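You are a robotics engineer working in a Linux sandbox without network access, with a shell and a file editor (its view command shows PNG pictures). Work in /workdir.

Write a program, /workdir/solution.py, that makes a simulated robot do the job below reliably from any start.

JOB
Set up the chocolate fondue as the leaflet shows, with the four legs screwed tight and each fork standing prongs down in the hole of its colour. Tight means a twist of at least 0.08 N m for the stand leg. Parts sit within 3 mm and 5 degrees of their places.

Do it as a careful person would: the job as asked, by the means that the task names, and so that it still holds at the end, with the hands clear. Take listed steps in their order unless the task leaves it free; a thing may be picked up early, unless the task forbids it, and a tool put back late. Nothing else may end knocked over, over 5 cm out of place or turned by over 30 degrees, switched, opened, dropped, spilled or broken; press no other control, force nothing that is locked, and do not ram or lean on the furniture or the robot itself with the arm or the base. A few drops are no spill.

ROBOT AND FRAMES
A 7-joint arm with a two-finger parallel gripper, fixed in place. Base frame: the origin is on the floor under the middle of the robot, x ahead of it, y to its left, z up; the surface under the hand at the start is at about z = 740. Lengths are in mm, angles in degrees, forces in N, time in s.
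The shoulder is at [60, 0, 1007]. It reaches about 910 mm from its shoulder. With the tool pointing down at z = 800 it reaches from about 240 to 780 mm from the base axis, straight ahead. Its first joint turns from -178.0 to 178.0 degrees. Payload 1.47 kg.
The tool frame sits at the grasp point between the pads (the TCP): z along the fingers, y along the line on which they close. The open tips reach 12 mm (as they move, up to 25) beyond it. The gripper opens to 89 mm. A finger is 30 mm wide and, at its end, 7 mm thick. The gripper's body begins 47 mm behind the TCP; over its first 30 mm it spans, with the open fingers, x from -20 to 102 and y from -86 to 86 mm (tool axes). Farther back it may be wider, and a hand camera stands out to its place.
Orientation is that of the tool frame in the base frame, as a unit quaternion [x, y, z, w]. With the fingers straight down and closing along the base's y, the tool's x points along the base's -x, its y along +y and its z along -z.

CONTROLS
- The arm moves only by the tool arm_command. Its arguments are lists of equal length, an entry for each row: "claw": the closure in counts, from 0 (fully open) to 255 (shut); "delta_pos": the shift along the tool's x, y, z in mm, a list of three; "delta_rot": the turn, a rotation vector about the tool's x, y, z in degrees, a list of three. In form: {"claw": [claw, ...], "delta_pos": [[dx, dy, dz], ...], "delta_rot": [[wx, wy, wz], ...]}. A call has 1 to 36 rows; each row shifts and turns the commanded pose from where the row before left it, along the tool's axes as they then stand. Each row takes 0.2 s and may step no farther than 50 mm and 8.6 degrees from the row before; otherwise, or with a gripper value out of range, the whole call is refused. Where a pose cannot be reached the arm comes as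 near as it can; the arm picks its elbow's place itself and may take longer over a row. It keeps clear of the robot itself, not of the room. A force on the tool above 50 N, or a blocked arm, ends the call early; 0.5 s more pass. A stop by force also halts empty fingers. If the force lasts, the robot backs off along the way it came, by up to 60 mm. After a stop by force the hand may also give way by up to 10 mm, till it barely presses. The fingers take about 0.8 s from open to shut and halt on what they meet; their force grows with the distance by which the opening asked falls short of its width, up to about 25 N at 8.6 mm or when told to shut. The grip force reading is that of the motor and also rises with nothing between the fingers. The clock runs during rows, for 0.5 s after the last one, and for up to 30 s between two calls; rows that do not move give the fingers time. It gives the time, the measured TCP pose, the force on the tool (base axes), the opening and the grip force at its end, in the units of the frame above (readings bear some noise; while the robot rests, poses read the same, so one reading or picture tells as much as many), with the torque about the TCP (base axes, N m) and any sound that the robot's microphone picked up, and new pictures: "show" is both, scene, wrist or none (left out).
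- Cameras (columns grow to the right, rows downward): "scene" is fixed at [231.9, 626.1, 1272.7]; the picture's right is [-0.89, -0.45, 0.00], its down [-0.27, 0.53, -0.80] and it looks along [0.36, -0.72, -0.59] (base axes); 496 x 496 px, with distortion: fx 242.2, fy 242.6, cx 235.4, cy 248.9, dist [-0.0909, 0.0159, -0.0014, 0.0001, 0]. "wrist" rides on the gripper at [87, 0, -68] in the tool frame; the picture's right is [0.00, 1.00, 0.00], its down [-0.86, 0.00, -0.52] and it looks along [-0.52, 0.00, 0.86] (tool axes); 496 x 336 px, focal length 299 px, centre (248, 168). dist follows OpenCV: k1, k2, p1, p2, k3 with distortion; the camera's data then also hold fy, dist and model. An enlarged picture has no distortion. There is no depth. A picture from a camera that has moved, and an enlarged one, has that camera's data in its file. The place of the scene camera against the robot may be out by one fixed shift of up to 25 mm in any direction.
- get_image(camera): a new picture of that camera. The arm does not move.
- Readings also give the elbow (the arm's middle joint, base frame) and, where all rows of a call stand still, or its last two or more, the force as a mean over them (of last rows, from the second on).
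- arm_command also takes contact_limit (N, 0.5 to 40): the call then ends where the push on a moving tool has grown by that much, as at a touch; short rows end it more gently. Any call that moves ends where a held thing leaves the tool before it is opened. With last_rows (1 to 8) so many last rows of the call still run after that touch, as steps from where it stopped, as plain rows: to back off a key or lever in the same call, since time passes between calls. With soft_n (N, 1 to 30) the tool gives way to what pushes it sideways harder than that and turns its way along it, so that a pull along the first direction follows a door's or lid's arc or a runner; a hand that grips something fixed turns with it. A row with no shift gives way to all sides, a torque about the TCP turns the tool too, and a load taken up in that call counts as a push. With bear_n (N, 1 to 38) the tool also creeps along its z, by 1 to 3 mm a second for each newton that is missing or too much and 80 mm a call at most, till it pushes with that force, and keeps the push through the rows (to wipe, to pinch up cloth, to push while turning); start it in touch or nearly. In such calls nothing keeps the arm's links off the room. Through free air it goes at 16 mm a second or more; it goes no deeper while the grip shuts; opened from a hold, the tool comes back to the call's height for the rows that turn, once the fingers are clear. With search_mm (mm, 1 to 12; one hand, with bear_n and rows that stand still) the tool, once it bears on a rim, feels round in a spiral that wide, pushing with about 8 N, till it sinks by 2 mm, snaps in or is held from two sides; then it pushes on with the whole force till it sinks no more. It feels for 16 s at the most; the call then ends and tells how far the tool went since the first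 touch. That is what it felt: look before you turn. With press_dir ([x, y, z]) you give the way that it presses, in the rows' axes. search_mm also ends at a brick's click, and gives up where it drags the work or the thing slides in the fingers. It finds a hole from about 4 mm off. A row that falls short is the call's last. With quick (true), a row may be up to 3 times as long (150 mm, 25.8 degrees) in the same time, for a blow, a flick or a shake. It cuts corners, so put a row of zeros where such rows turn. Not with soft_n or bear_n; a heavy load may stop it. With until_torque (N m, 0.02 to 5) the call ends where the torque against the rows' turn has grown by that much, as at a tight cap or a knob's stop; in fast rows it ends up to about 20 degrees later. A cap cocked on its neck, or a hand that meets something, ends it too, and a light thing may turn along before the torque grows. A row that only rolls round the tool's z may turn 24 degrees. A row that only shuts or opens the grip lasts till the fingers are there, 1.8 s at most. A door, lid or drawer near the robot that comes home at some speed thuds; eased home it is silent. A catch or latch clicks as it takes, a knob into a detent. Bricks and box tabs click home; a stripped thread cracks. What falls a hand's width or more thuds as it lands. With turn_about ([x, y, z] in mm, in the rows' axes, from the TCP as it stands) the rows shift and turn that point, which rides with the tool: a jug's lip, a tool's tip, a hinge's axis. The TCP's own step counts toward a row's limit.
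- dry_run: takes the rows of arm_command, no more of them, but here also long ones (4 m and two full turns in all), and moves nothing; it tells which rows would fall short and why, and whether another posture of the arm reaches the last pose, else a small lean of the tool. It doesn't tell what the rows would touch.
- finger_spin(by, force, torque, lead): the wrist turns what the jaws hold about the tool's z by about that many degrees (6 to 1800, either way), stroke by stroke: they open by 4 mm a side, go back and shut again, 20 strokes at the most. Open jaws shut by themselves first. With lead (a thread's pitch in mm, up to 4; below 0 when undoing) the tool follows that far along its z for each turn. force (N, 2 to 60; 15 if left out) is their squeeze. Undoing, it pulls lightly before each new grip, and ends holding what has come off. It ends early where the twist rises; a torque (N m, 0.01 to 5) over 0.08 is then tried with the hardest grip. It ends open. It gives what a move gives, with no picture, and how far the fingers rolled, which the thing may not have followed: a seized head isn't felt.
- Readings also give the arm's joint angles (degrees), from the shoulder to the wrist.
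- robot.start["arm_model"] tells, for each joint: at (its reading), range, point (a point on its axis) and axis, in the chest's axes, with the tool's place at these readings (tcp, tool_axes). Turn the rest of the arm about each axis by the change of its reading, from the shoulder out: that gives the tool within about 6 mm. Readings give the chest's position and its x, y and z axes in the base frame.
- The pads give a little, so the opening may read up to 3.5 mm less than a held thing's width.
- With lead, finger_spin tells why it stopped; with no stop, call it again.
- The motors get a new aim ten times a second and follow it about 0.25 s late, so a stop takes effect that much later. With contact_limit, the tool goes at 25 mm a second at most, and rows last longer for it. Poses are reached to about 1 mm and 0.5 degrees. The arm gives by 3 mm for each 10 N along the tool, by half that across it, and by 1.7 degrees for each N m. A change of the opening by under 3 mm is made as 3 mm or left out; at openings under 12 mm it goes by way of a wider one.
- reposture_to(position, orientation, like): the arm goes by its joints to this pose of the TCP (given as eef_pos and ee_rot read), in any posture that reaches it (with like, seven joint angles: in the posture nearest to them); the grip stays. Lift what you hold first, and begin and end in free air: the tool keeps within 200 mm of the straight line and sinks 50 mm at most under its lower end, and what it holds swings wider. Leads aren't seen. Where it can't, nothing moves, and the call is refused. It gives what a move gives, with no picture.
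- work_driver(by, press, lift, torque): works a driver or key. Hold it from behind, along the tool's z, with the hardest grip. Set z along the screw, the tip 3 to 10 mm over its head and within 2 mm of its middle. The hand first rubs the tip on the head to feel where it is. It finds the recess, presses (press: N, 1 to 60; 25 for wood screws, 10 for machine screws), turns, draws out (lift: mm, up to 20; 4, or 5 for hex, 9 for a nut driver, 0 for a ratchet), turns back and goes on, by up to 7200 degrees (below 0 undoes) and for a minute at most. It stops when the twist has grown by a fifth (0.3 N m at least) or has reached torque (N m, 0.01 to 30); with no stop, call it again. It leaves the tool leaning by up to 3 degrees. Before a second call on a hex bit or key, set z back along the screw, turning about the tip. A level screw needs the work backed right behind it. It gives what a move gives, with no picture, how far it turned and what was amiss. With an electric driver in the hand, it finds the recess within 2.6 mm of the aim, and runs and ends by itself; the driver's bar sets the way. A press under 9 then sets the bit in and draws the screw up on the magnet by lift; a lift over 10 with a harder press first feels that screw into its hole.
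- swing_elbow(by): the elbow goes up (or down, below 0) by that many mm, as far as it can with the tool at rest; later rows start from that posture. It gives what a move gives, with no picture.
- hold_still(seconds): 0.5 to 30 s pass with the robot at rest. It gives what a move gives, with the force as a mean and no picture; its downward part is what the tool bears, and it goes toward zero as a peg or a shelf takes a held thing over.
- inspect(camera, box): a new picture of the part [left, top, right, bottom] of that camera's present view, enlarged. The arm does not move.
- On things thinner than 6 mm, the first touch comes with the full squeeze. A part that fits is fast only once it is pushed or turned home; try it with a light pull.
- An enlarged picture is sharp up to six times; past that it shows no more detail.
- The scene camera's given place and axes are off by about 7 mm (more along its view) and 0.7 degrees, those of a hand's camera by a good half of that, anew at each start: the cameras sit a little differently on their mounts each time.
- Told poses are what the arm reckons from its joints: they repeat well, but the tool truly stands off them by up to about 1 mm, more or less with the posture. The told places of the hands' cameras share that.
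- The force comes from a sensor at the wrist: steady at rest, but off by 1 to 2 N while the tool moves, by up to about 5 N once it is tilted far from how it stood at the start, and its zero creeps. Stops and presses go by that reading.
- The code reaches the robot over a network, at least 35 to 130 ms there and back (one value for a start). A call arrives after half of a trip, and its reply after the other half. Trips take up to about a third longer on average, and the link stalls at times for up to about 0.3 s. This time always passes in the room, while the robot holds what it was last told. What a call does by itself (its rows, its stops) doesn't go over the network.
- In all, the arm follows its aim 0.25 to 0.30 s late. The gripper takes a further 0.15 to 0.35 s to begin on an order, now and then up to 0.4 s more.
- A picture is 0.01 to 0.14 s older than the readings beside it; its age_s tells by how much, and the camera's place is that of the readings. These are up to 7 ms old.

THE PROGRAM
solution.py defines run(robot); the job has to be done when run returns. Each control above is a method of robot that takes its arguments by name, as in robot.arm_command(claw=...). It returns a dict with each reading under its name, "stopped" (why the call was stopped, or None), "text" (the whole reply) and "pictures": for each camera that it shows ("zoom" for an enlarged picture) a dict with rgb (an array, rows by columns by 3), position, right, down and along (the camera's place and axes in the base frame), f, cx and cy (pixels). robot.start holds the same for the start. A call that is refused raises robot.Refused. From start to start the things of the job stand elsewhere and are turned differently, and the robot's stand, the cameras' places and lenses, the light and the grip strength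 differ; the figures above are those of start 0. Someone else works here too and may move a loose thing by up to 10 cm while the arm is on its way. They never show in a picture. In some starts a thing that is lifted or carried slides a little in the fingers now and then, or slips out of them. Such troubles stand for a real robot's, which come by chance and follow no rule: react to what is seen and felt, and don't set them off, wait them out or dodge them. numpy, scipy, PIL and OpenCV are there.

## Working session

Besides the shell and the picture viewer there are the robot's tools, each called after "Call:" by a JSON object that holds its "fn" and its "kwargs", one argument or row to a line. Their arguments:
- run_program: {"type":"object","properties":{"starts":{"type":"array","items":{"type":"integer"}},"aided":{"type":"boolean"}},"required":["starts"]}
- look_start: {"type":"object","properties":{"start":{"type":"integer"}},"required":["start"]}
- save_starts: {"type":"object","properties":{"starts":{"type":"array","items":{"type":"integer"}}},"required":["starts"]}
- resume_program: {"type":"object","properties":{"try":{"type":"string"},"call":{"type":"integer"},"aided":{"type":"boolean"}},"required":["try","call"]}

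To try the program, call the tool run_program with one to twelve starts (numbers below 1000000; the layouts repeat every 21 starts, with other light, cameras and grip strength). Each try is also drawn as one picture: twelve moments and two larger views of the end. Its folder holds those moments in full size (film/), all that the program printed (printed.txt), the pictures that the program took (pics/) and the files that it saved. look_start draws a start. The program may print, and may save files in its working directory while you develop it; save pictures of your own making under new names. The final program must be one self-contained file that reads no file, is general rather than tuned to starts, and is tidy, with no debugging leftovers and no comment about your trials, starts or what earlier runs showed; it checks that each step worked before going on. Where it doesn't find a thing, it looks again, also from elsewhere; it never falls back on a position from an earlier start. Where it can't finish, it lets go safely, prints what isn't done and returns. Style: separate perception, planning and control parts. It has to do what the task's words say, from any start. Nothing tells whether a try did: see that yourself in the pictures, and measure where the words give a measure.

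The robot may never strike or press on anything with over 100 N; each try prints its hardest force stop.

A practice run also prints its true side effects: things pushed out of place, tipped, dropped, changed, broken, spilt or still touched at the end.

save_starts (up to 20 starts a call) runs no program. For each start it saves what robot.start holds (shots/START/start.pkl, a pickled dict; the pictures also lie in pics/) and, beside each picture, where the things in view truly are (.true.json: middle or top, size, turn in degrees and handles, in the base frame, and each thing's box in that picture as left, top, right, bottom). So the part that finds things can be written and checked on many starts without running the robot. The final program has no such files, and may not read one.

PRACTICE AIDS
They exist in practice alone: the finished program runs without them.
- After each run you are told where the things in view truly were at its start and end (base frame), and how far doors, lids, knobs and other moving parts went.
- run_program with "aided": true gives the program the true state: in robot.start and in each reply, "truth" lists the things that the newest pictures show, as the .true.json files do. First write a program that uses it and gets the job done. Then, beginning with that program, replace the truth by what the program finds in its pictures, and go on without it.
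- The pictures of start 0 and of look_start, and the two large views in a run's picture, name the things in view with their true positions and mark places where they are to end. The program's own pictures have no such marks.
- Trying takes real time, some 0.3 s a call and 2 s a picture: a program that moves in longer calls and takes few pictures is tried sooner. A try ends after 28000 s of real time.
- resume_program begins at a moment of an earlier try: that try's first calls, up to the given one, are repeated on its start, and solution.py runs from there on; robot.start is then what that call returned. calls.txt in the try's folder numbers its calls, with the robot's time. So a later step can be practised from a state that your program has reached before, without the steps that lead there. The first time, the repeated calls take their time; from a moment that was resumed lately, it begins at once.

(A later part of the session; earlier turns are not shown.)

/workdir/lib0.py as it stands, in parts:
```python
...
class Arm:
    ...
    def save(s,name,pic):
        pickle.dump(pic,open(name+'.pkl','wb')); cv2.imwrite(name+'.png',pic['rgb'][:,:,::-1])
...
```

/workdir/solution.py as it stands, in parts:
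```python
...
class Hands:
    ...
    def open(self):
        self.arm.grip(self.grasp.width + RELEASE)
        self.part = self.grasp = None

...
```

Call:
{"fn": "run_program", "kwargs": {
  "starts": [190,191,192,193,194,195,196,197,198,199,200,201]
}}

```text
start 190: the program ran to its end; ended at 2513 s after 1304 calls; force stops 0; side effects: none; picture: runs/031_start190/film.png
truly, at the start (base frame, mm): fondue board middle [538.0, 344.0, 782.0], turned -46.0 degrees; tea light holder middle [357.0, 166.0, 748.0], turned 67.0 degrees; tea light middle [270.0, 250.0, 749.0], turned 145.0 degrees; pot ring middle [591.0, -7.0, 747.0], turned 36.0 degrees; fondue pot middle [799.0, 185.0, 771.0], turned 140.0 degrees; fondue pot lid middle [477.0, 128.0, 760.0], turned -54.0 degrees; dipping dish middle [375.0, 274.0, 756.0], turned -170.0 degrees; dipping dish middle [312.0, 342.0, 756.0], turned 36.0 degrees; dipping dish middle [223.0, 470.0, 756.0], turned 80.0 degrees; dipping dish middle [102.0, 461.0, 756.0], turned 131.0 degrees; fondue fork middle [341.0, 555.0, 764.0], turned -43.0 degrees; fondue fork middle [257.0, 633.0, 764.0], turned -43.0 degrees; fondue fork middle [397.0, 504.0, 764.0], turned -43.0 degrees; fondue fork middle [313.0, 581.0, 764.0], turned -43.0 degrees; fondue fork middle [369.0, 530.0, 764.0], turned -43.0 degrees; fondue fork middle [285.0, 607.0, 764.0], turned -43.0 degrees
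truly, at the end (base frame, mm): fondue board middle [537.0, 342.0, 782.0], turned -46.0 degrees; pot ring middle [536.0, 342.0, 839.0], turned 45.0 degrees; fondue pot middle [513.0, 320.0, 861.0], turned -46.0 degrees; fondue pot lid middle [537.0, 344.0, 906.0], turned -40.0 degrees; dipping dish middle [460.0, 445.0, 772.0], turned -169.0 degrees; dipping dish middle [637.0, 264.0, 772.0], turned 2.0 degrees; dipping dish middle [587.0, 215.0, 772.0], turned 34.0 degrees; dipping dish middle [411.0, 396.0, 772.0], turned 85.0 degrees; fondue fork middle [484.0, 502.0, 849.0], turned -80.0 degrees; fondue fork middle [508.0, 481.0, 849.0], turned 64.0 degrees; fondue fork middle [530.0, 454.0, 849.0], turned -74.0 degrees; fondue fork middle [649.0, 330.0, 849.0], turned 25.0 degrees; fondue fork middle [671.0, 312.0, 849.0], turned 9.0 degrees; fondue fork middle [694.0, 281.0, 849.0], turned -21.0 degrees; stand leg middle [537.0, 399.0, 802.0], turned -46.0 degrees; stand leg middle [480.0, 343.0, 802.0], turned -44.0 degrees
Setback with the middle left fork: the arm was stopped: stopped in row 18: the held thing left the tool; the commanded pose is now the measured one

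start 191: the program ran to its end; ended at 2242 s after 1222 calls; force stops 0; side effects: none; picture: runs/031_start191/film.png
truly, at the start (base frame, mm): fondue board middle [654.0, 31.0, 782.0], turned -91.0 degrees; tea light holder middle [379.0, 26.0, 748.0], turned 50.0 degrees; tea light middle [493.0, 223.0, 749.0], turned 105.0 degrees; pot ring middle [404.0, -263.0, 747.0], turned -110.0 degrees; fondue pot middle [691.0, -258.0, 771.0], turned 130.0 degrees; fondue pot lid middle [423.0, -97.0, 760.0], turned -174.0 degrees; dipping dish middle [360.0, 358.0, 756.0], turned 139.0 degrees; dipping dish middle [469.0, 42.0, 756.0], turned -47.0 degrees; dipping dish middle [454.0, 302.0, 756.0], turned 165.0 degrees; dipping dish middle [428.0, 515.0, 756.0], turned -96.0 degrees; fondue fork middle [637.0, 354.0, 764.0], turned -84.0 degrees; fondue fork middle [626.0, 468.0, 764.0], turned -84.0 degrees; fondue fork middle [645.0, 279.0, 764.0], turned -84.0 degrees; fondue fork middle [633.0, 392.0, 764.0], turned -84.0 degrees; fondue fork middle [641.0, 317.0, 764.0], turned -84.0 degrees; fondue fork middle [630.0, 430.0, 764.0], turned -84.0 degrees
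truly, at the end (base frame, mm): fondue board middle [653.0, 31.0, 782.0], turned -90.0 degrees; pot ring middle [654.0, 31.0, 839.0], turned -90.0 degrees; fondue pot middle [621.0, 31.0, 861.0], turned -90.0 degrees; fondue pot lid middle [654.0, 32.0, 906.0], turned -160.0 degrees; dipping dish middle [670.0, -95.0, 772.0], turned 75.0 degrees; dipping dish middle [672.0, 158.0, 772.0], turned -47.0 degrees; dipping dish middle [602.0, 158.0, 772.0], turned 134.0 degrees; dipping dish middle [600.0, -95.0, 772.0], turned -155.0 degrees; fondue fork middle [727.0, 183.0, 849.0], turned -123.0 degrees; fondue fork middle [729.0, 146.0, 849.0], turned -143.0 degrees; fondue fork middle [729.0, 112.0, 849.0], turned -138.0 degrees; fondue fork middle [725.0, -57.0, 849.0], turned -18.0 degrees; fondue fork middle [727.0, -84.0, 849.0], turned -16.0 degrees; fondue fork middle [728.0, -119.0, 849.0], turned -36.0 degrees; stand leg middle [613.0, -9.0, 802.0], turned 179.0 degrees; stand leg middle [693.0, -9.0, 802.0], turned 43.0 degrees
Setback with the back right leg: the arm was stopped: stopped in row 6: the held thing left the tool; the commanded pose is now the measured one

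start 192: the program ran to its end; ended at 2242 s after 1178 calls; force stops 0; side effects: none; picture: runs/031_start192/film.png
truly, at the start (base frame, mm): fondue board middle [633.0, 187.0, 782.0], turned -92.0 degrees; tea light holder middle [482.0, 188.0, 748.0], turned -167.0 degrees; tea light middle [375.0, 215.0, 749.0], turned -68.0 degrees; pot ring middle [407.0, -135.0, 747.0], turned 12.0 degrees; fondue pot middle [745.0, -117.0, 771.0], turned -65.0 degrees; fondue pot lid middle [443.0, 49.0, 760.0], turned -165.0 degrees; dipping dish middle [480.0, 310.0, 756.0], turned 143.0 degrees; dipping dish middle [383.0, 368.0, 756.0], turned 179.0 degrees; dipping dish middle [371.0, 485.0, 756.0], turned 168.0 degrees; dipping dish middle [693.0, 539.0, 756.0], turned 107.0 degrees; fondue fork middle [546.0, 499.0, 764.0], turned -79.0 degrees; fondue fork middle [524.0, 611.0, 764.0], turned -79.0 degrees; fondue fork middle [560.0, 425.0, 764.0], turned -79.0 degrees; fondue fork middle [538.0, 537.0, 764.0], turned -79.0 degrees; fondue fork middle [553.0, 462.0, 764.0], turned -79.0 degrees; fondue fork middle [531.0, 574.0, 764.0], turned -79.0 degrees
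truly, at the end (base frame, mm): fondue board middle [632.0, 186.0, 782.0], turned -92.0 degrees; tea light holder middle [632.0, 187.0, 764.0], turned -168.0 degrees; tea light middle [633.0, 187.0, 772.0], turned -85.0 degrees; pot ring middle [632.0, 187.0, 839.0], turned 88.0 degrees; fondue pot middle [600.0, 187.0, 861.0], turned -90.0 degrees; fondue pot lid middle [634.0, 187.0, 906.0], turned -152.0 degrees; dipping dish middle [646.0, 59.0, 772.0], turned 108.0 degrees; dipping dish middle [653.0, 312.0, 772.0], turned 163.0 degrees; dipping dish middle [583.0, 315.0, 772.0], turned 136.0 degrees; dipping dish middle [575.0, 61.0, 772.0], turned 76.0 degrees; fondue fork middle [707.0, 339.0, 849.0], turned -109.0 degrees; fondue fork middle [712.0, 302.0, 849.0], turned -105.0 degrees; fondue fork middle [710.0, 266.0, 849.0], turned -124.0 degrees; fondue fork middle [704.0, 104.0, 849.0], turned -20.0 degrees; fondue fork middle [702.0, 69.0, 849.0], turned -3.0 degrees; fondue fork middle [703.0, 30.0, 849.0], turned -23.0 degrees

start 193: the program ran to its end; ended at 2191 s after 1144 calls; force stops 0; side effects: none; picture: runs/031_start193/film.png
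truly, at the start (base frame, mm): fondue board middle [498.0, 400.0, 782.0], turned -45.0 degrees; tea light holder middle [336.0, 182.0, 748.0], turned -144.0 degrees; tea light middle [306.0, 361.0, 749.0], turned -124.0 degrees; pot ring middle [593.0, 118.0, 747.0], turned -55.0 degrees; fondue pot middle [805.0, 249.0, 771.0], turned 78.0 degrees; fondue pot lid middle [467.0, 191.0, 760.0], turned -135.0 degrees; dipping dish middle [205.0, 384.0, 756.0], turned 120.0 degrees; dipping dish middle [365.0, 301.0, 756.0], turned 148.0 degrees; dipping dish middle [189.0, 482.0, 756.0], turned -51.0 degrees; dipping dish middle [75.0, 481.0, 756.0], turned 144.0 degrees; fondue fork middle [287.0, 627.0, 764.0], turned -49.0 degrees; fondue fork middle [212.0, 713.0, 764.0], turned -49.0 degrees; fondue fork middle [337.0, 569.0, 764.0], turned -49.0 degrees; fondue fork middle [262.0, 655.0, 764.0], turned -49.0 degrees; fondue fork middle [312.0, 598.0, 764.0], turned -49.0 degrees; fondue fork middle [237.0, 684.0, 764.0], turned -49.0 degrees
truly, at the end (base frame, mm): fondue board middle [497.0, 398.0, 782.0], turned -45.0 degrees; pot ring middle [496.0, 398.0, 839.0], turned -45.0 degrees; fondue pot middle [472.0, 376.0, 861.0], turned -48.0 degrees; fondue pot lid middle [497.0, 397.0, 906.0], turned -120.0 degrees; dipping dish middle [419.0, 500.0, 772.0], turned 104.0 degrees; dipping dish middle [599.0, 322.0, 772.0], turned 149.0 degrees; dipping dish middle [550.0, 272.0, 772.0], turned -96.0 degrees; dipping dish middle [370.0, 450.0, 772.0], turned 114.0 degrees; fondue fork middle [437.0, 556.0, 849.0], turned -80.0 degrees; fondue fork middle [468.0, 533.0, 849.0], turned -96.0 degrees; fondue fork middle [485.0, 508.0, 849.0], turned -78.0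 degrees; fondue fork middle [607.0, 394.0, 849.0], turned 11.0 degrees; fondue fork middle [634.0, 364.0, 849.0], turned 28.0 degrees; fondue fork middle [657.0, 340.0, 849.0], turned 13.0 degrees; stand leg middle [497.0, 455.0, 802.0], turned -134.0 degrees; stand leg middle [440.0, 398.0, 802.0], turned 105.0 degrees

start 194: the program ran to its end; ended at 2401 s after 1332 calls; force stops 0; side effects: none; picture: runs/031_start194/film.png
truly, at the start (base frame, mm): fondue board middle [417.0, 506.0, 782.0], turned -46.0 degrees; tea light holder middle [345.0, 386.0, 748.0], turned -45.0 degrees; tea light middle [66.0, 446.0, 749.0], turned 144.0 degrees; pot ring middle [425.0, 160.0, 747.0], turned 126.0 degrees; fondue pot middle [627.0, 317.0, 771.0], turned 36.0 degrees; fondue pot lid middle [294.0, 241.0, 760.0], turned 136.0 degrees; dipping dish middle [200.0, 382.0, 756.0], turned 77.0 degrees; dipping dish middle [-99.0, 637.0, 756.0], turned 6.0 degrees; dipping dish middle [97.0, 525.0, 756.0], turned -153.0 degrees; dipping dish middle [-1.0, 576.0, 756.0], turned 141.0 degrees; fondue fork middle [161.0, 666.0, 764.0], turned -50.0 degrees; fondue fork middle [87.0, 753.0, 764.0], turned -50.0 degrees; fondue fork middle [210.0, 608.0, 764.0], turned -50.0 degrees; fondue fork middle [136.0, 695.0, 764.0], turned -50.0 degrees; fondue fork middle [185.0, 637.0, 764.0], turned -50.0 degrees; fondue fork middle [112.0, 724.0, 764.0], turned -50.0 degrees
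truly, at the end (base frame, mm): fondue board middle [416.0, 506.0, 782.0], turned -46.0 degrees; tea light holder middle [416.0, 507.0, 764.0], turned -17.0 degrees; tea light middle [416.0, 508.0, 772.0], turned 114.0 degrees; pot ring middle [416.0, 506.0, 839.0], turned 134.0 degrees; fondue pot middle [393.0, 483.0, 861.0], turned -46.0 degrees; fondue pot lid middle [417.0, 506.0, 906.0], turned 150.0 degrees; dipping dish middle [342.0, 610.0, 772.0], turned 79.0 degrees; dipping dish middle [465.0, 378.0, 772.0], turned -60.0 degrees; dipping dish middle [516.0, 427.0, 772.0], turned 158.0 degrees; dipping dish middle [291.0, 562.0, 772.0], turned 110.0 degrees; fondue fork middle [362.0, 664.0, 849.0], turned -51.0 degrees; fondue fork middle [391.0, 643.0, 849.0], turned -82.0 degrees; fondue fork middle [414.0, 618.0, 849.0], turned -80.0 degrees; fondue fork middle [528.0, 493.0, 849.0], turned 26.0 degrees; fondue fork middle [552.0, 469.0, 849.0], turned 42.0 degrees; fondue fork middle [575.0, 443.0, 849.0], turned 3.0 degrees
Setback with the front left leg: the leg is not where it was
Setback with the ring: the arm was stopped: stopped in row 5: the held thing left the tool; the commanded pose is now the measured one
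Setback with the pot: the pot does not sit right

start 195: the program ran to its end; ended at 2340 s after 1288 calls; force stops 0; side effects: none; picture: runs/031_start195/film.png
truly, at the start (base frame, mm): fondue board middle [463.0, 435.0, 782.0], turned -45.0 degrees; tea light holder middle [308.0, 395.0, 748.0], turned 54.0 degrees; tea light middle [154.0, 349.0, 749.0], turned 102.0 degrees; pot ring middle [530.0, 92.0, 747.0], turned 53.0 degrees; fondue pot middle [755.0, 317.0, 771.0], turned 15.0 degrees; fondue pot lid middle [385.0, 204.0, 760.0], turned -133.0 degrees; dipping dish middle [33.0, 495.0, 756.0], turned 77.0 degrees; dipping dish middle [175.0, 475.0, 756.0], turned -58.0 degrees; dipping dish middle [270.0, 303.0, 756.0], turned -178.0 degrees; dipping dish middle [-26.0, 582.0, 756.0], turned -93.0 degrees; fondue fork middle [214.0, 620.0, 764.0], turned -31.0 degrees; fondue fork middle [116.0, 679.0, 764.0], turned -31.0 degrees; fondue fork middle [279.0, 581.0, 764.0], turned -31.0 degrees; fondue fork middle [181.0, 640.0, 764.0], turned -31.0 degrees; fondue fork middle [246.0, 600.0, 764.0], turned -31.0 degrees; fondue fork middle [149.0, 659.0, 764.0], turned -31.0 degrees
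truly, at the end (base frame, mm): fondue board middle [461.0, 432.0, 782.0], turned -44.0 degrees; pot ring middle [461.0, 432.0, 839.0], turned 136.0 degrees; fondue pot middle [439.0, 409.0, 861.0], turned -46.0 degrees; fondue pot lid middle [463.0, 432.0, 906.0], turned -122.0 degrees; dipping dish middle [334.0, 483.0, 772.0], turned 47.0 degrees; dipping dish middle [564.0, 356.0, 772.0], turned -103.0 degrees; dipping dish middle [382.0, 533.0, 772.0], turned -177.0 degrees; dipping dish middle [514.0, 307.0, 772.0], turned -153.0 degrees; fondue fork middle [406.0, 591.0, 849.0], turned -74.0 degrees; fondue fork middle [424.0, 567.0, 849.0], turned -93.0 degrees; fondue fork middle [451.0, 543.0, 849.0], turned -77.0 degrees; fondue fork middle [570.0, 429.0, 849.0], turned 28.0 degrees; fondue fork middle [595.0, 398.0, 849.0], turned -16.0 degrees; fondue fork middle [619.0, 382.0, 849.0], turned 24.0 degrees; stand leg middle [460.0, 488.0, 802.0], turned 106.0 degrees
Setback with the back right leg: the leg is not where it was

start 196: the program ran to its end; ended at 2599 s after 1376 calls; force stops 0; side effects: none; picture: runs/031_start196/film.png
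truly, at the start (base frame, mm): fondue board middle [648.0, 91.0, 782.0], turned -90.0 degrees; tea light holder middle [417.0, 129.0, 748.0], turned -67.0 degrees; tea light middle [510.0, 125.0, 749.0], turned -56.0 degrees; pot ring middle [477.0, -199.0, 747.0], turned 180.0 degrees; fondue pot middle [689.0, -206.0, 771.0], turned 156.0 degrees; fondue pot lid middle [441.0, -1.0, 760.0], turned 148.0 degrees; dipping dish middle [419.0, 420.0, 756.0], turned 19.0 degrees; dipping dish middle [509.0, 227.0, 756.0], turned -79.0 degrees; dipping dish middle [400.0, 225.0, 756.0], turned -109.0 degrees; dipping dish middle [497.0, 505.0, 756.0], turned 95.0 degrees; fondue fork middle [634.0, 400.0, 764.0], turned -90.0 degrees; fondue fork middle [633.0, 514.0, 764.0], turned -90.0 degrees; fondue fork middle [634.0, 324.0, 764.0], turned -90.0 degrees; fondue fork middle [633.0, 438.0, 764.0], turned -90.0 degrees; fondue fork middle [634.0, 362.0, 764.0], turned -90.0 degrees; fondue fork middle [633.0, 476.0, 764.0], turned -90.0 degrees
truly, at the end (base frame, mm): fondue board middle [647.0, 90.0, 782.0], turned -90.0 degrees; tea light holder middle [647.0, 89.0, 764.0], turned -80.0 degrees; tea light middle [646.0, 89.0, 772.0], turned -83.0 degrees; pot ring middle [647.0, 90.0, 839.0], turned -180.0 degrees; fondue pot middle [614.0, 90.0, 861.0], turned -90.0 degrees; fondue pot lid middle [647.0, 89.0, 906.0], turned 163.0 degrees; dipping dish middle [594.0, 216.0, 772.0], turned -10.0 degrees; dipping dish middle [664.0, -36.0, 772.0], turned -108.0 degrees; dipping dish middle [663.0, 216.0, 772.0], turned -125.0 degrees; dipping dish middle [595.0, -37.0, 772.0], turned -10.0 degrees; fondue fork middle [722.0, 241.0, 849.0], turned -123.0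 degrees; fondue fork middle [719.0, 208.0, 849.0], turned -154.0 degrees; fondue fork middle [717.0, 177.0, 849.0], turned -135.0 degrees; fondue fork middle [718.0, 4.0, 849.0], turned -29.0 degrees; fondue fork middle [721.0, -24.0, 849.0], turned -4.0 degrees; fondue fork middle [723.0, -59.0, 849.0], turned -35.0 degrees
Setback with the back right leg: the leg is not where it was
Setback with the front right leg: the arm was stopped: stopped in row 10: the held thing left the tool; the commanded pose is now the measured one
Setback with the pot: the pot does not go in

start 197: the program ran to its end; ended at 2208 s after 1178 calls; force stops 0; side effects: none; picture: runs/031_start197/film.png
truly, at the start (base frame, mm): fondue board middle [461.0, 453.0, 782.0], turned -47.0 degrees; tea light holder middle [370.0, 317.0, 748.0], turned 164.0 degrees; tea light middle [299.0, 356.0, 749.0], turned 26.0 degrees; pot ring middle [546.0, 139.0, 747.0], turned -37.0 degrees; fondue pot middle [674.0, 274.0, 771.0], turned 44.0 degrees; fondue pot lid middle [431.0, 226.0, 760.0], turned -135.0 degrees; dipping dish middle [251.0, 452.0, 756.0], turned -35.0 degrees; dipping dish middle [104.0, 610.0, 756.0], turned 115.0 degrees; dipping dish middle [162.0, 521.0, 756.0], turned -89.0 degrees; dipping dish middle [-4.0, 545.0, 756.0], turned -96.0 degrees; fondue fork middle [252.0, 666.0, 764.0], turned -46.0 degrees; fondue fork middle [174.0, 748.0, 764.0], turned -46.0 degrees; fondue fork middle [305.0, 611.0, 764.0], turned -46.0 degrees; fondue fork middle [226.0, 693.0, 764.0], turned -46.0 degrees; fondue fork middle [279.0, 638.0, 764.0], turned -46.0 degrees; fondue fork middle [200.0, 721.0, 764.0], turned -46.0 degrees
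truly, at the end (base frame, mm): fondue board middle [460.0, 452.0, 782.0], turned -47.0 degrees; pot ring middle [460.0, 452.0, 839.0], turned -47.0 degrees; fondue pot middle [437.0, 430.0, 861.0], turned -48.0 degrees; fondue pot lid middle [461.0, 452.0, 906.0], turned -122.0 degrees; dipping dish middle [387.0, 556.0, 772.0], turned -35.0 degrees; dipping dish middle [507.0, 322.0, 772.0], turned 68.0 degrees; dipping dish middle [558.0, 370.0, 772.0], turned -136.0 degrees; dipping dish middle [336.0, 509.0, 772.0], turned -128.0 degrees; fondue fork middle [414.0, 614.0, 849.0], turned -80.0 degrees; fondue fork middle [436.0, 587.0, 849.0], turned -100.0 degrees; fondue fork middle [460.0, 563.0, 849.0], turned -80.0 degrees; fondue fork middle [569.0, 443.0, 849.0], turned 29.0 degrees; fondue fork middle [592.0, 418.0, 849.0], turned 26.0 degrees; fondue fork middle [616.0, 386.0, 849.0], turned 3.0 degrees; stand leg middle [516.0, 449.0, 802.0], turned 43.0 degrees; stand leg middle [457.0, 395.0, 802.0], turned 102.0 degrees

start 198: the program ran to its end; ended at 2208 s after 1196 calls; force stops 0; side effects: none; picture: runs/031_start198/film.png
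truly, at the start (base frame, mm): fondue board middle [467.0, 448.0, 782.0], turned -42.0 degrees; tea light holder middle [352.0, 310.0, 748.0], turned -124.0 degrees; tea light middle [344.0, 190.0, 749.0], turned -39.0 degrees; pot ring middle [515.0, 77.0, 747.0], turned 112.0 degrees; fondue pot middle [757.0, 313.0, 771.0], turned 23.0 degrees; fondue pot lid middle [437.0, 236.0, 760.0], turned -139.0 degrees; dipping dish middle [288.0, 375.0, 756.0], turned -152.0 degrees; dipping dish middle [212.0, 437.0, 756.0], turned -66.0 degrees; dipping dish middle [12.0, 539.0, 756.0], turned -146.0 degrees; dipping dish middle [87.0, 493.0, 756.0], turned 8.0 degrees; fondue fork middle [232.0, 648.0, 764.0], turned -42.0 degrees; fondue fork middle [148.0, 725.0, 764.0], turned -42.0 degrees; fondue fork middle [288.0, 597.0, 764.0], turned -42.0 degrees; fondue fork middle [204.0, 674.0, 764.0], turned -42.0 degrees; fondue fork middle [260.0, 623.0, 764.0], turned -42.0 degrees; fondue fork middle [176.0, 700.0, 764.0], turned -42.0 degrees
truly, at the end (base frame, mm): fondue board middle [467.0, 447.0, 782.0], turned -42.0 degrees; pot ring middle [466.0, 448.0, 839.0], turned 138.0 degrees; fondue pot middle [445.0, 424.0, 861.0], turned -41.0 degrees; fondue pot lid middle [467.0, 448.0, 906.0], turned -120.0 degrees; dipping dish middle [384.0, 543.0, 772.0], turned -147.0 degrees; dipping dish middle [572.0, 376.0, 772.0], turned -108.0 degrees; dipping dish middle [526.0, 323.0, 772.0], turned 157.0 degrees; dipping dish middle [337.0, 492.0, 772.0], turned -19.0 degrees; fondue fork middle [405.0, 604.0, 849.0], turned -72.0 degrees; fondue fork middle [430.0, 580.0, 849.0], turned -92.0 degrees; fondue fork middle [450.0, 557.0, 849.0], turned -75.0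 degrees; fondue fork middle [575.0, 446.0, 849.0], turned 16.0 degrees; fondue fork middle [604.0, 421.0, 849.0], turned 13.0 degrees; fondue fork middle [627.0, 404.0, 849.0], turned 16.0 degrees; stand leg middle [410.0, 444.0, 802.0], turned -131.0 degrees; stand leg middle [463.0, 504.0, 802.0], turned -128.0 degrees
Setback with the pot: there is no clear way
Setback with the pot: there is no clear way
Setback with the pot: there is no clear way

start 199: the program ran to its end; ended at 2316 s after 1289 calls; force stops 0; side effects: none; picture: runs/031_start199/film.png
truly, at the start (base frame, mm): fondue board middle [498.0, 400.0, 782.0], turned -45.0 degrees; tea light holder middle [359.0, 337.0, 748.0], turned -120.0 degrees; tea light middle [426.0, 283.0, 749.0], turned -50.0 degrees; pot ring middle [546.0, 28.0, 747.0], turned 142.0 degrees; fondue pot middle [781.0, 228.0, 771.0], turned 18.0 degrees; fondue pot lid middle [400.0, 139.0, 760.0], turned 178.0 degrees; dipping dish middle [272.0, 275.0, 756.0], turned 180.0 degrees; dipping dish middle [247.0, 427.0, 756.0], turned 7.0 degrees; dipping dish middle [117.0, 466.0, 756.0], turned 163.0 degrees; dipping dish middle [40.0, 559.0, 756.0], turned 167.0 degrees; fondue fork middle [258.0, 622.0, 764.0], turned -35.0 degrees; fondue fork middle [165.0, 688.0, 764.0], turned -35.0 degrees; fondue fork middle [320.0, 579.0, 764.0], turned -35.0 degrees; fondue fork middle [227.0, 644.0, 764.0], turned -35.0 degrees; fondue fork middle [289.0, 600.0, 764.0], turned -35.0 degrees; fondue fork middle [196.0, 666.0, 764.0], turned -35.0 degrees
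truly, at the end (base frame, mm): fondue board middle [498.0, 399.0, 782.0], turned -45.0 degrees; pot ring middle [498.0, 400.0, 839.0], turned 135.0 degrees; fondue pot middle [474.0, 377.0, 861.0], turned -45.0 degrees; fondue pot lid middle [496.0, 400.0, 906.0], turned -167.0 degrees; dipping dish middle [420.0, 501.0, 772.0], turned 167.0 degrees; dipping dish middle [600.0, 322.0, 772.0], turned -25.0 degrees; dipping dish middle [372.0, 451.0, 772.0], turned 133.0 degrees; dipping dish middle [551.0, 273.0, 772.0], turned 108.0 degrees; fondue fork middle [445.0, 559.0, 849.0], turned -80.0 degrees; fondue fork middle [462.0, 535.0, 849.0], turned -93.0 degrees; fondue fork middle [490.0, 510.0, 849.0], turned -93.0 degrees; fondue fork middle [610.0, 389.0, 849.0], turned 28.0 degrees; fondue fork middle [632.0, 371.0, 849.0], turned 29.0 degrees; fondue fork middle [658.0, 341.0, 849.0], turned 13.0 degrees; stand leg middle [441.0, 399.0, 802.0], turned 16.0 degrees; stand leg middle [498.0, 456.0, 802.0], turned -58.0 degrees
Setback with the back right leg: the leg has swung in the fingers
Setback with the back right leg: the leg has swung in the fingers
Setback with the back right leg: the leg has swung in the fingers
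Setback with the back right leg: the leg has swung in the fingers

start 200: the program ran to its end; ended at 2158 s after 1154 calls; force stops 0; side effects: none; picture: runs/031_start200/film.png
truly, at the start (base frame, mm): fondue board middle [522.0, -388.0, 782.0], turned -138.0 degrees; tea light holder middle [371.0, -203.0, 748.0], turned 67.0 degrees; tea light middle [437.0, -259.0, 749.0], turned -129.0 degrees; pot ring middle [226.0, -509.0, 747.0], turned -46.0 degrees; fondue pot middle [340.0, -621.0, 771.0], turned -62.0 degrees; fondue pot lid middle [274.0, -279.0, 760.0], turned 139.0 degrees; dipping dish middle [437.0, -135.0, 756.0], turned 61.0 degrees; dipping dish middle [546.0, -116.0, 756.0], turned -94.0 degrees; dipping dish middle [641.0, -62.0, 756.0], turned -60.0 degrees; dipping dish middle [582.0, 9.0, 756.0], turned 117.0 degrees; fondue fork middle [739.0, -165.0, 764.0], turned -138.0 degrees; fondue fork middle [824.0, -89.0, 764.0], turned -138.0 degrees; fondue fork middle [683.0, -216.0, 764.0], turned -138.0 degrees; fondue fork middle [767.0, -140.0, 764.0], turned -138.0 degrees; fondue fork middle [711.0, -191.0, 764.0], turned -138.0 degrees; fondue fork middle [795.0, -114.0, 764.0], turned -138.0 degrees
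truly, at the end (base frame, mm): fondue board middle [519.0, -387.0, 782.0], turned -137.0 degrees; pot ring middle [519.0, -388.0, 839.0], turned -47.0 degrees; fondue pot middle [498.0, -364.0, 861.0], turned -138.0 degrees; fondue pot lid middle [520.0, -388.0, 906.0], turned 151.0 degrees; dipping dish middle [624.0, -314.0, 772.0], turned 43.0 degrees; dipping dish middle [439.0, -486.0, 772.0], turned -124.0 degrees; dipping dish middle [391.0, -435.0, 772.0], turned -108.0 degrees; dipping dish middle [576.0, -263.0, 772.0], turned 85.0 degrees; fondue fork middle [681.0, -334.0, 849.0], turned 172.0 degrees; fondue fork middle [657.0, -358.0, 849.0], turned 159.0 degrees; fondue fork middle [631.0, -380.0, 849.0], turned 172.0 degrees; fondue fork middle [507.0, -498.0, 849.0], turned -81.0 degrees; fondue fork middle [485.0, -520.0, 849.0], turned -65.0 degrees; fondue fork middle [456.0, -547.0, 849.0], turned -82.0 degrees; stand leg middle [521.0, -331.0, 802.0], turned -122.0 degrees; stand leg middle [463.0, -385.0, 802.0], turned 43.0 degrees
Setback with the front right leg: the leg is not in the grip

start 201: the program ran to its end; ended at 2777 s after 1359 calls; force stops 0; side effects: none; picture: runs/031_start201/film.png
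truly, at the start (base frame, mm): fondue board middle [635.0, -20.0, 782.0], turned -90.0 degrees; tea light holder middle [461.0, 57.0, 748.0], turned 140.0 degrees; tea light middle [472.0, -23.0, 749.0], turned -58.0 degrees; pot ring middle [423.0, -309.0, 747.0], turned -69.0 degrees; fondue pot middle [666.0, -297.0, 771.0], turned 2.0 degrees; fondue pot lid middle [421.0, -130.0, 760.0], turned 74.0 degrees; dipping dish middle [390.0, 171.0, 756.0], turned -82.0 degrees; dipping dish middle [488.0, 214.0, 756.0], turned -180.0 degrees; dipping dish middle [498.0, 323.0, 756.0], turned 167.0 degrees; dipping dish middle [445.0, 419.0, 756.0], turned -172.0 degrees; fondue fork middle [641.0, 298.0, 764.0], turned -85.0 degrees; fondue fork middle [632.0, 411.0, 764.0], turned -85.0 degrees; fondue fork middle [648.0, 222.0, 764.0], turned -85.0 degrees; fondue fork middle [638.0, 336.0, 764.0], turned -85.0 degrees; fondue fork middle [645.0, 260.0, 764.0], turned -85.0 degrees; fondue fork middle [635.0, 373.0, 764.0], turned -85.0 degrees
truly, at the end (base frame, mm): fondue board middle [634.0, -21.0, 782.0], turned -90.0 degrees; tea light holder middle [634.0, -20.0, 764.0], turned 127.0 degrees; tea light middle [634.0, -19.0, 772.0], turned -59.0 degrees; pot ring middle [633.0, -21.0, 839.0], turned 0.0 degrees; fondue pot middle [601.0, -22.0, 861.0], turned -89.0 degrees; fondue pot lid middle [633.0, -21.0, 906.0], turned 89.0 degrees; dipping dish middle [652.0, 105.0, 772.0], turned -100.0 degrees; dipping dish middle [650.0, -148.0, 772.0], turned 136.0 degrees; dipping dish middle [582.0, 106.0, 772.0], turned 137.0 degrees; dipping dish middle [580.0, -146.0, 772.0], turned 127.0 degrees; fondue fork middle [706.0, 134.0, 849.0], turned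 -125.0 degrees; fondue fork middle [710.0, 94.0, 849.0], turned -138.0 degrees; fondue fork middle [709.0, 60.0, 849.0], turned -138.0 degrees; fondue fork middle [704.0, -108.0, 849.0], turned -33.0 degrees; fondue fork middle [704.0, -142.0, 849.0], turned -16.0 degrees; fondue fork middle [708.0, -171.0, 849.0], turned -39.0 degrees
Setback with the ring: the ring was moved
Setback with the pot: the pot does not go in
Setback with the pot: the pot does not sit right
```

```bash
cd /workdir && cmp solution.py final_v3.py && echo same && wc -l solution.py && python3 -c "import ast;ast.parse(open('solution.py').read());print('parses')" && grep -nE "open\(|truth|pickle|imwrite|np\.save|np\.load|TODO|debug" solution.py | head -20; ls -d runs/031_*; ls runs/031_start199
```

```text
same
2956 solution.py
parses
1160:    def is_open(self, points, margin, racks=True):
1175:            supported = self.is_open(spots, 6, not part.in_rack).all()
1641:        is_open = (scene.is_open(spots, 0) & in_reach).reshape(self.SHAPE) & (top == TABLE)
1896:        if on_mat and scene.is_open(spot, 45) and all(np.linalg.norm(spot - other) > 70 for other in chosen):
1911:    return [at for at, room, both in zip(places, rooms, ends) if room > 15 and scene.is_open(both, 25).all()]
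2680:    def open(self):
2685:        self.open()
2943:            self.hands.open()
runs/031_start190
runs/031_start191
runs/031_start192
runs/031_start193
runs/031_start194
runs/031_start195
runs/031_start196
runs/031_start197
runs/031_start198
runs/031_start199
runs/031_start200
runs/031_start201
calls.txt
film
film.png
pics
printed.txt
solution.py
```

View /workdir/runs/031_start199/film.png

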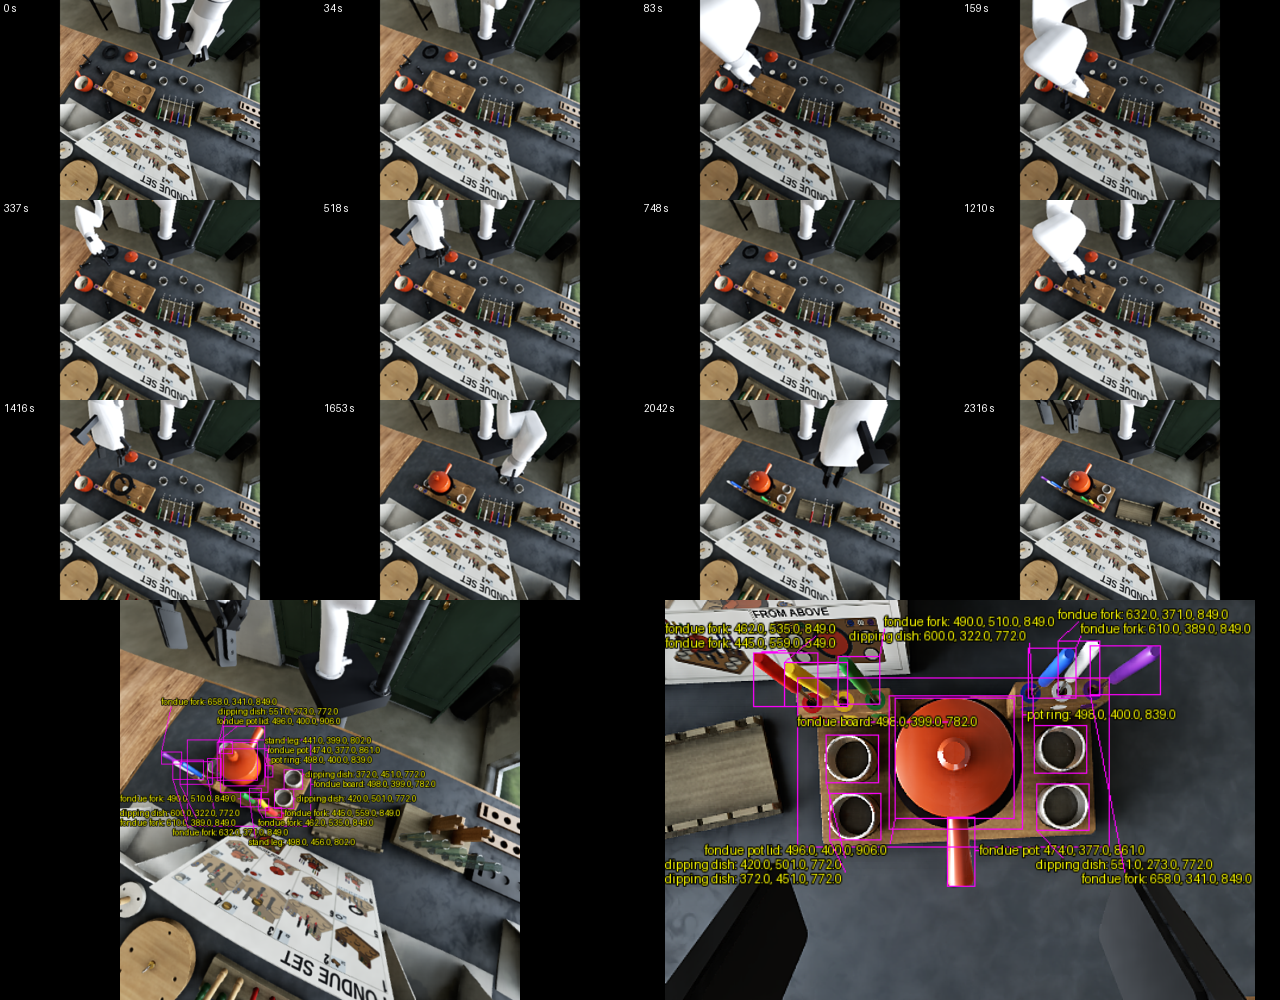

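```bash
cd /workdir && ls runs/031_start190/film && python3 - <<'E'
from PIL import Image, ImageDraw
starts=list(range(190,202))
for k,grp in enumerate((starts[:6],starts[6:])):
    W=Image.new('RGB',(3*600,2*400))
    for i,s in enumerate(grp):
        im=Image.open(f'runs/031_start{s}/film.png').convert('RGB').crop((660,600,1260,1000))
        ImageDraw.Draw(im).text((6,385),str(s),fill=(0,255,0))
        W.paste(im,((i%3)*600,(i//3)*400))
    W.save(f'v/end{k}.png')
E
for s in $(seq 190 201); do echo "== $s"; cat runs/031_start$s/printed.txt; cmp runs/031_start$s/solution.py solution.py; done
```

```text
00_0s.png
01_35s.png
02_85s.png
03_172s.png
04_328s.png
05_495s.png
06_850s.png
07_1229s.png
08_1515s.png
09_1771s.png
10_2180s.png
11_2513s.png
== 190
Setback with the middle left fork: the arm was stopped: stopped in row 18: the held thing left the tool; the commanded pose is now the measured one
== 191
Setback with the back right leg: the arm was stopped: stopped in row 6: the held thing left the tool; the commanded pose is now the measured one
== 192
== 193
== 194
Setback with the front left leg: the leg is not where it was
Setback with the ring: the arm was stopped: stopped in row 5: the held thing left the tool; the commanded pose is now the measured one
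Setback with the pot: the pot does not sit right
== 195
Setback with the back right leg: the leg is not where it was
== 196
Setback with the back right leg: the leg is not where it was
Setback with the front right leg: the arm was stopped: stopped in row 10: the held thing left the tool; the commanded pose is now the measured one
Setback with the pot: the pot does not go in
== 197
== 198
Setback with the pot: there is no clear way
Setback with the pot: there is no clear way
Setback with the pot: there is no clear way
== 199
Setback with the back right leg: the leg has swung in the fingers
Setback with the back right leg: the leg has swung in the fingers
Setback with the back right leg: the leg has swung in the fingers
Setback with the back right leg: the leg has swung in the fingers
== 200
Setback with the front right leg: the leg is not in the grip
== 201
Setback with the ring: the ring was moved
Setback with the pot: the pot does not go in
Setback with the pot: the pot does not sit right
```

View /workdir/v/end0.png

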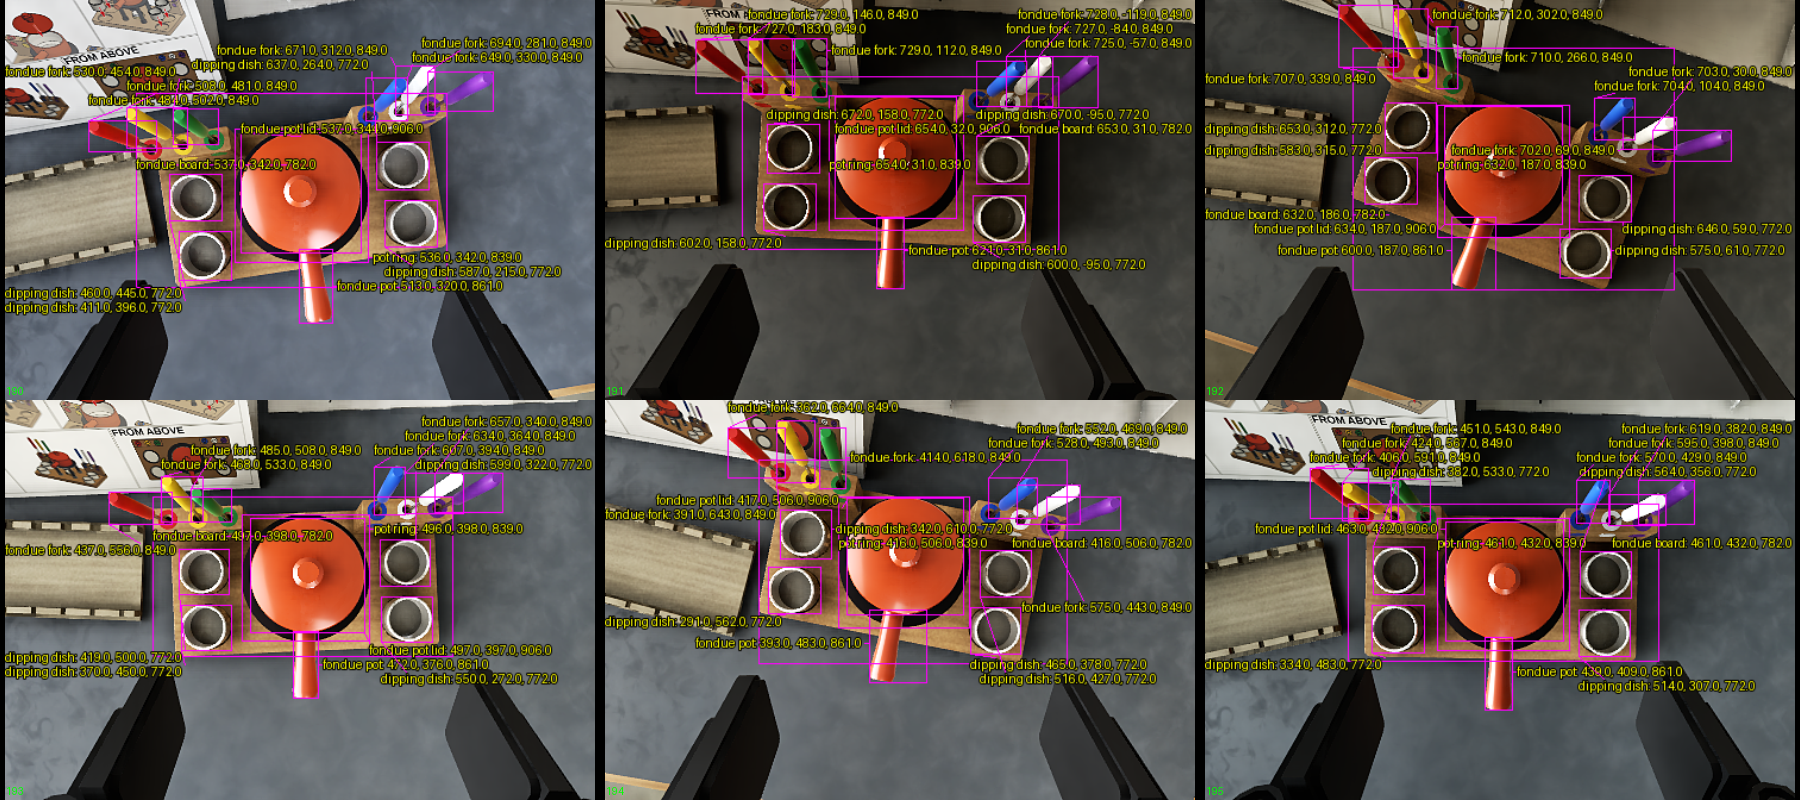

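View /workdir/v/end1.png

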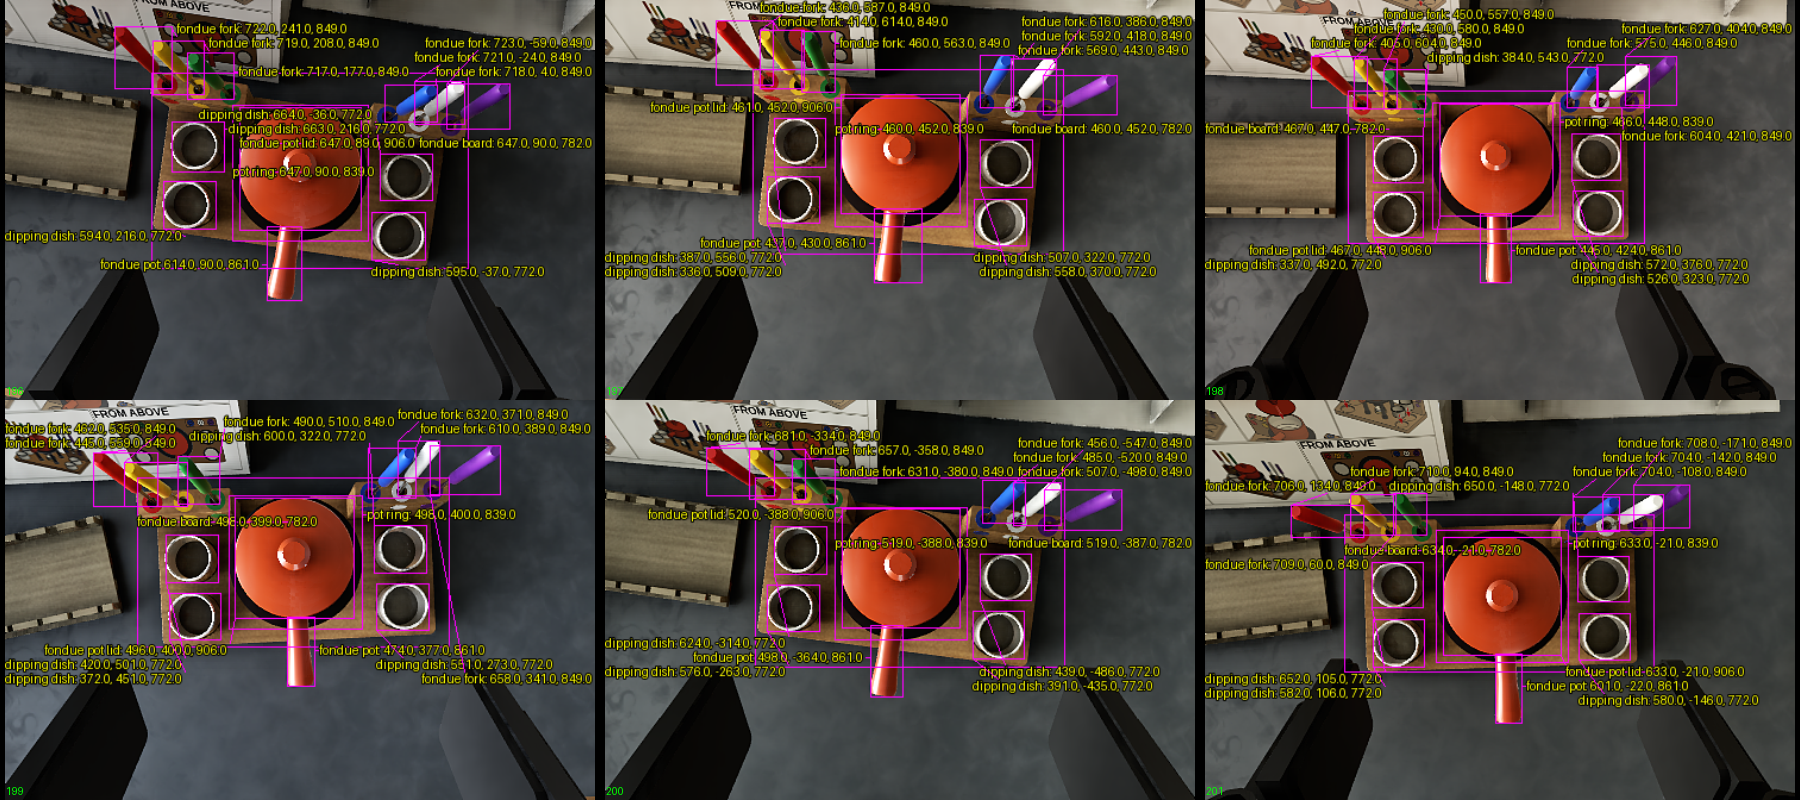

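```bash
cd /workdir && sed -n 1,22p solution.py && sed -n 2885,2956p solution.py && grep -nE "finger_spin|TIGHT" solution.py
```

```text
"""Sets up the chocolate fondue: legs, holder, tea light, ring, pot, lid, dishes, forks.

Lengths are in mm and angles in degrees. A pose is a 4 x 4 matrix. A part's frame has its origin
in the middle of its underside (a fork's at the prong tips) and z along its axis. The board's
frame has x toward the fork blocks and y to the left.
"""
import heapq
import itertools
from contextlib import suppress
from dataclasses import dataclass, field, replace

import cv2
import numpy as np
from scipy.optimize import least_squares, linear_sum_assignment
from scipy.spatial import cKDTree
from scipy.spatial.transform import Rotation

# ======================================================================================
# Geometry
# ======================================================================================

X, Y, Z = np.eye(3)
            elif self.hands.approach(part, plan):
                self.hands.take(part, plan.grasp)
                if ends:
                    return self.seat(part, seat, plan.target)
                self.put_down(part, plan.target)
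        raise Trouble(f"the {part.kind.name} can't be taken so that it goes in")

    def put_aside(self, part):
        """Moves a part that is in the way of another."""
        plan = part and plan_aside(self.scene, part)
        if not plan:
            raise Trouble("there is no room to take it")
        if self.hands.approach(part, plan):
            self.hands.take(part, plan.grasp)
            self.put_down(part, plan.target)

    def put_down(self, part, target=None):
        self.hands.put_down(target)
        part.moves += part.kind is not LEG or not upright(part.at)
        if not self.eyes.confirm(part):
            raise Missing(part)

    def seat(self, part, seat, target):
        """Puts the held part into its seat, lets go and checks that it sits there."""
        place = self.hands.insert(seat, target)
        if part.kind is LEG:
            self.hands.screw_down(place)
        part.at, part.placed = place, True
        self.hands.let_go()
        if not self.eyes.check_seat(part, place) and part.kind is not LEG:
            part.placed, part.askew = False, not part.kind.is_rod
            raise Trouble(f"the {seat.name} does not sit right")

    def recover(self, trouble):
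        """Frees the hand, makes sure of the board and looks for a part that went missing."""
        hands = self.hands
        lost = trouble.part if isinstance(trouble, Missing) else hands.part
        if hands.holds():
            with suppress(Trouble):
                self.put_down(lost)
                lost = None
        if lost is not None:
            if hands.part:
                lost.at = hands.held_at
                self.scene.failed_grasps.append(hands.origin @ hands.grasp.hold)
            self.scene.parts.remove(lost)
        with suppress(Trouble):
            self.clear_hand()
            self.eyes.check_board()
        if lost is not None:
            with suppress(Trouble):
                self.eyes.find_again(lost)

    def clear_hand(self):
        """Sets down what is still held, and goes up into free air."""
        if self.hands.holds():
            self.hands.set_down()
        if self.hands.part:
            self.hands.open()
        self.pilot.rise(self.eyes.obstacles())


def run(robot):
    job = Job(robot)
    try:
        job.run()
    except (Trouble, robot.Refused) as trouble:
        print(f"Gave up: {trouble}")
    with suppress(Trouble, robot.Refused):
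        job.clear_hand()
    for name, reason in job.left.items():
        print(f"Not done: the {name} ({reason})")
2252:        reply = self.note(self.robot.finger_spin(by=angle, lead=float(np.sign(angle)) * THREAD_PITCH, torque=torque))
2588:    TIGHT = 0.16        # the twist, in N m, to which a leg is screwed
2798:            rolled += arm.spin(angle, self.TIGHT)
2805:        arm.spin(-1800, 2 * self.TIGHT)
```

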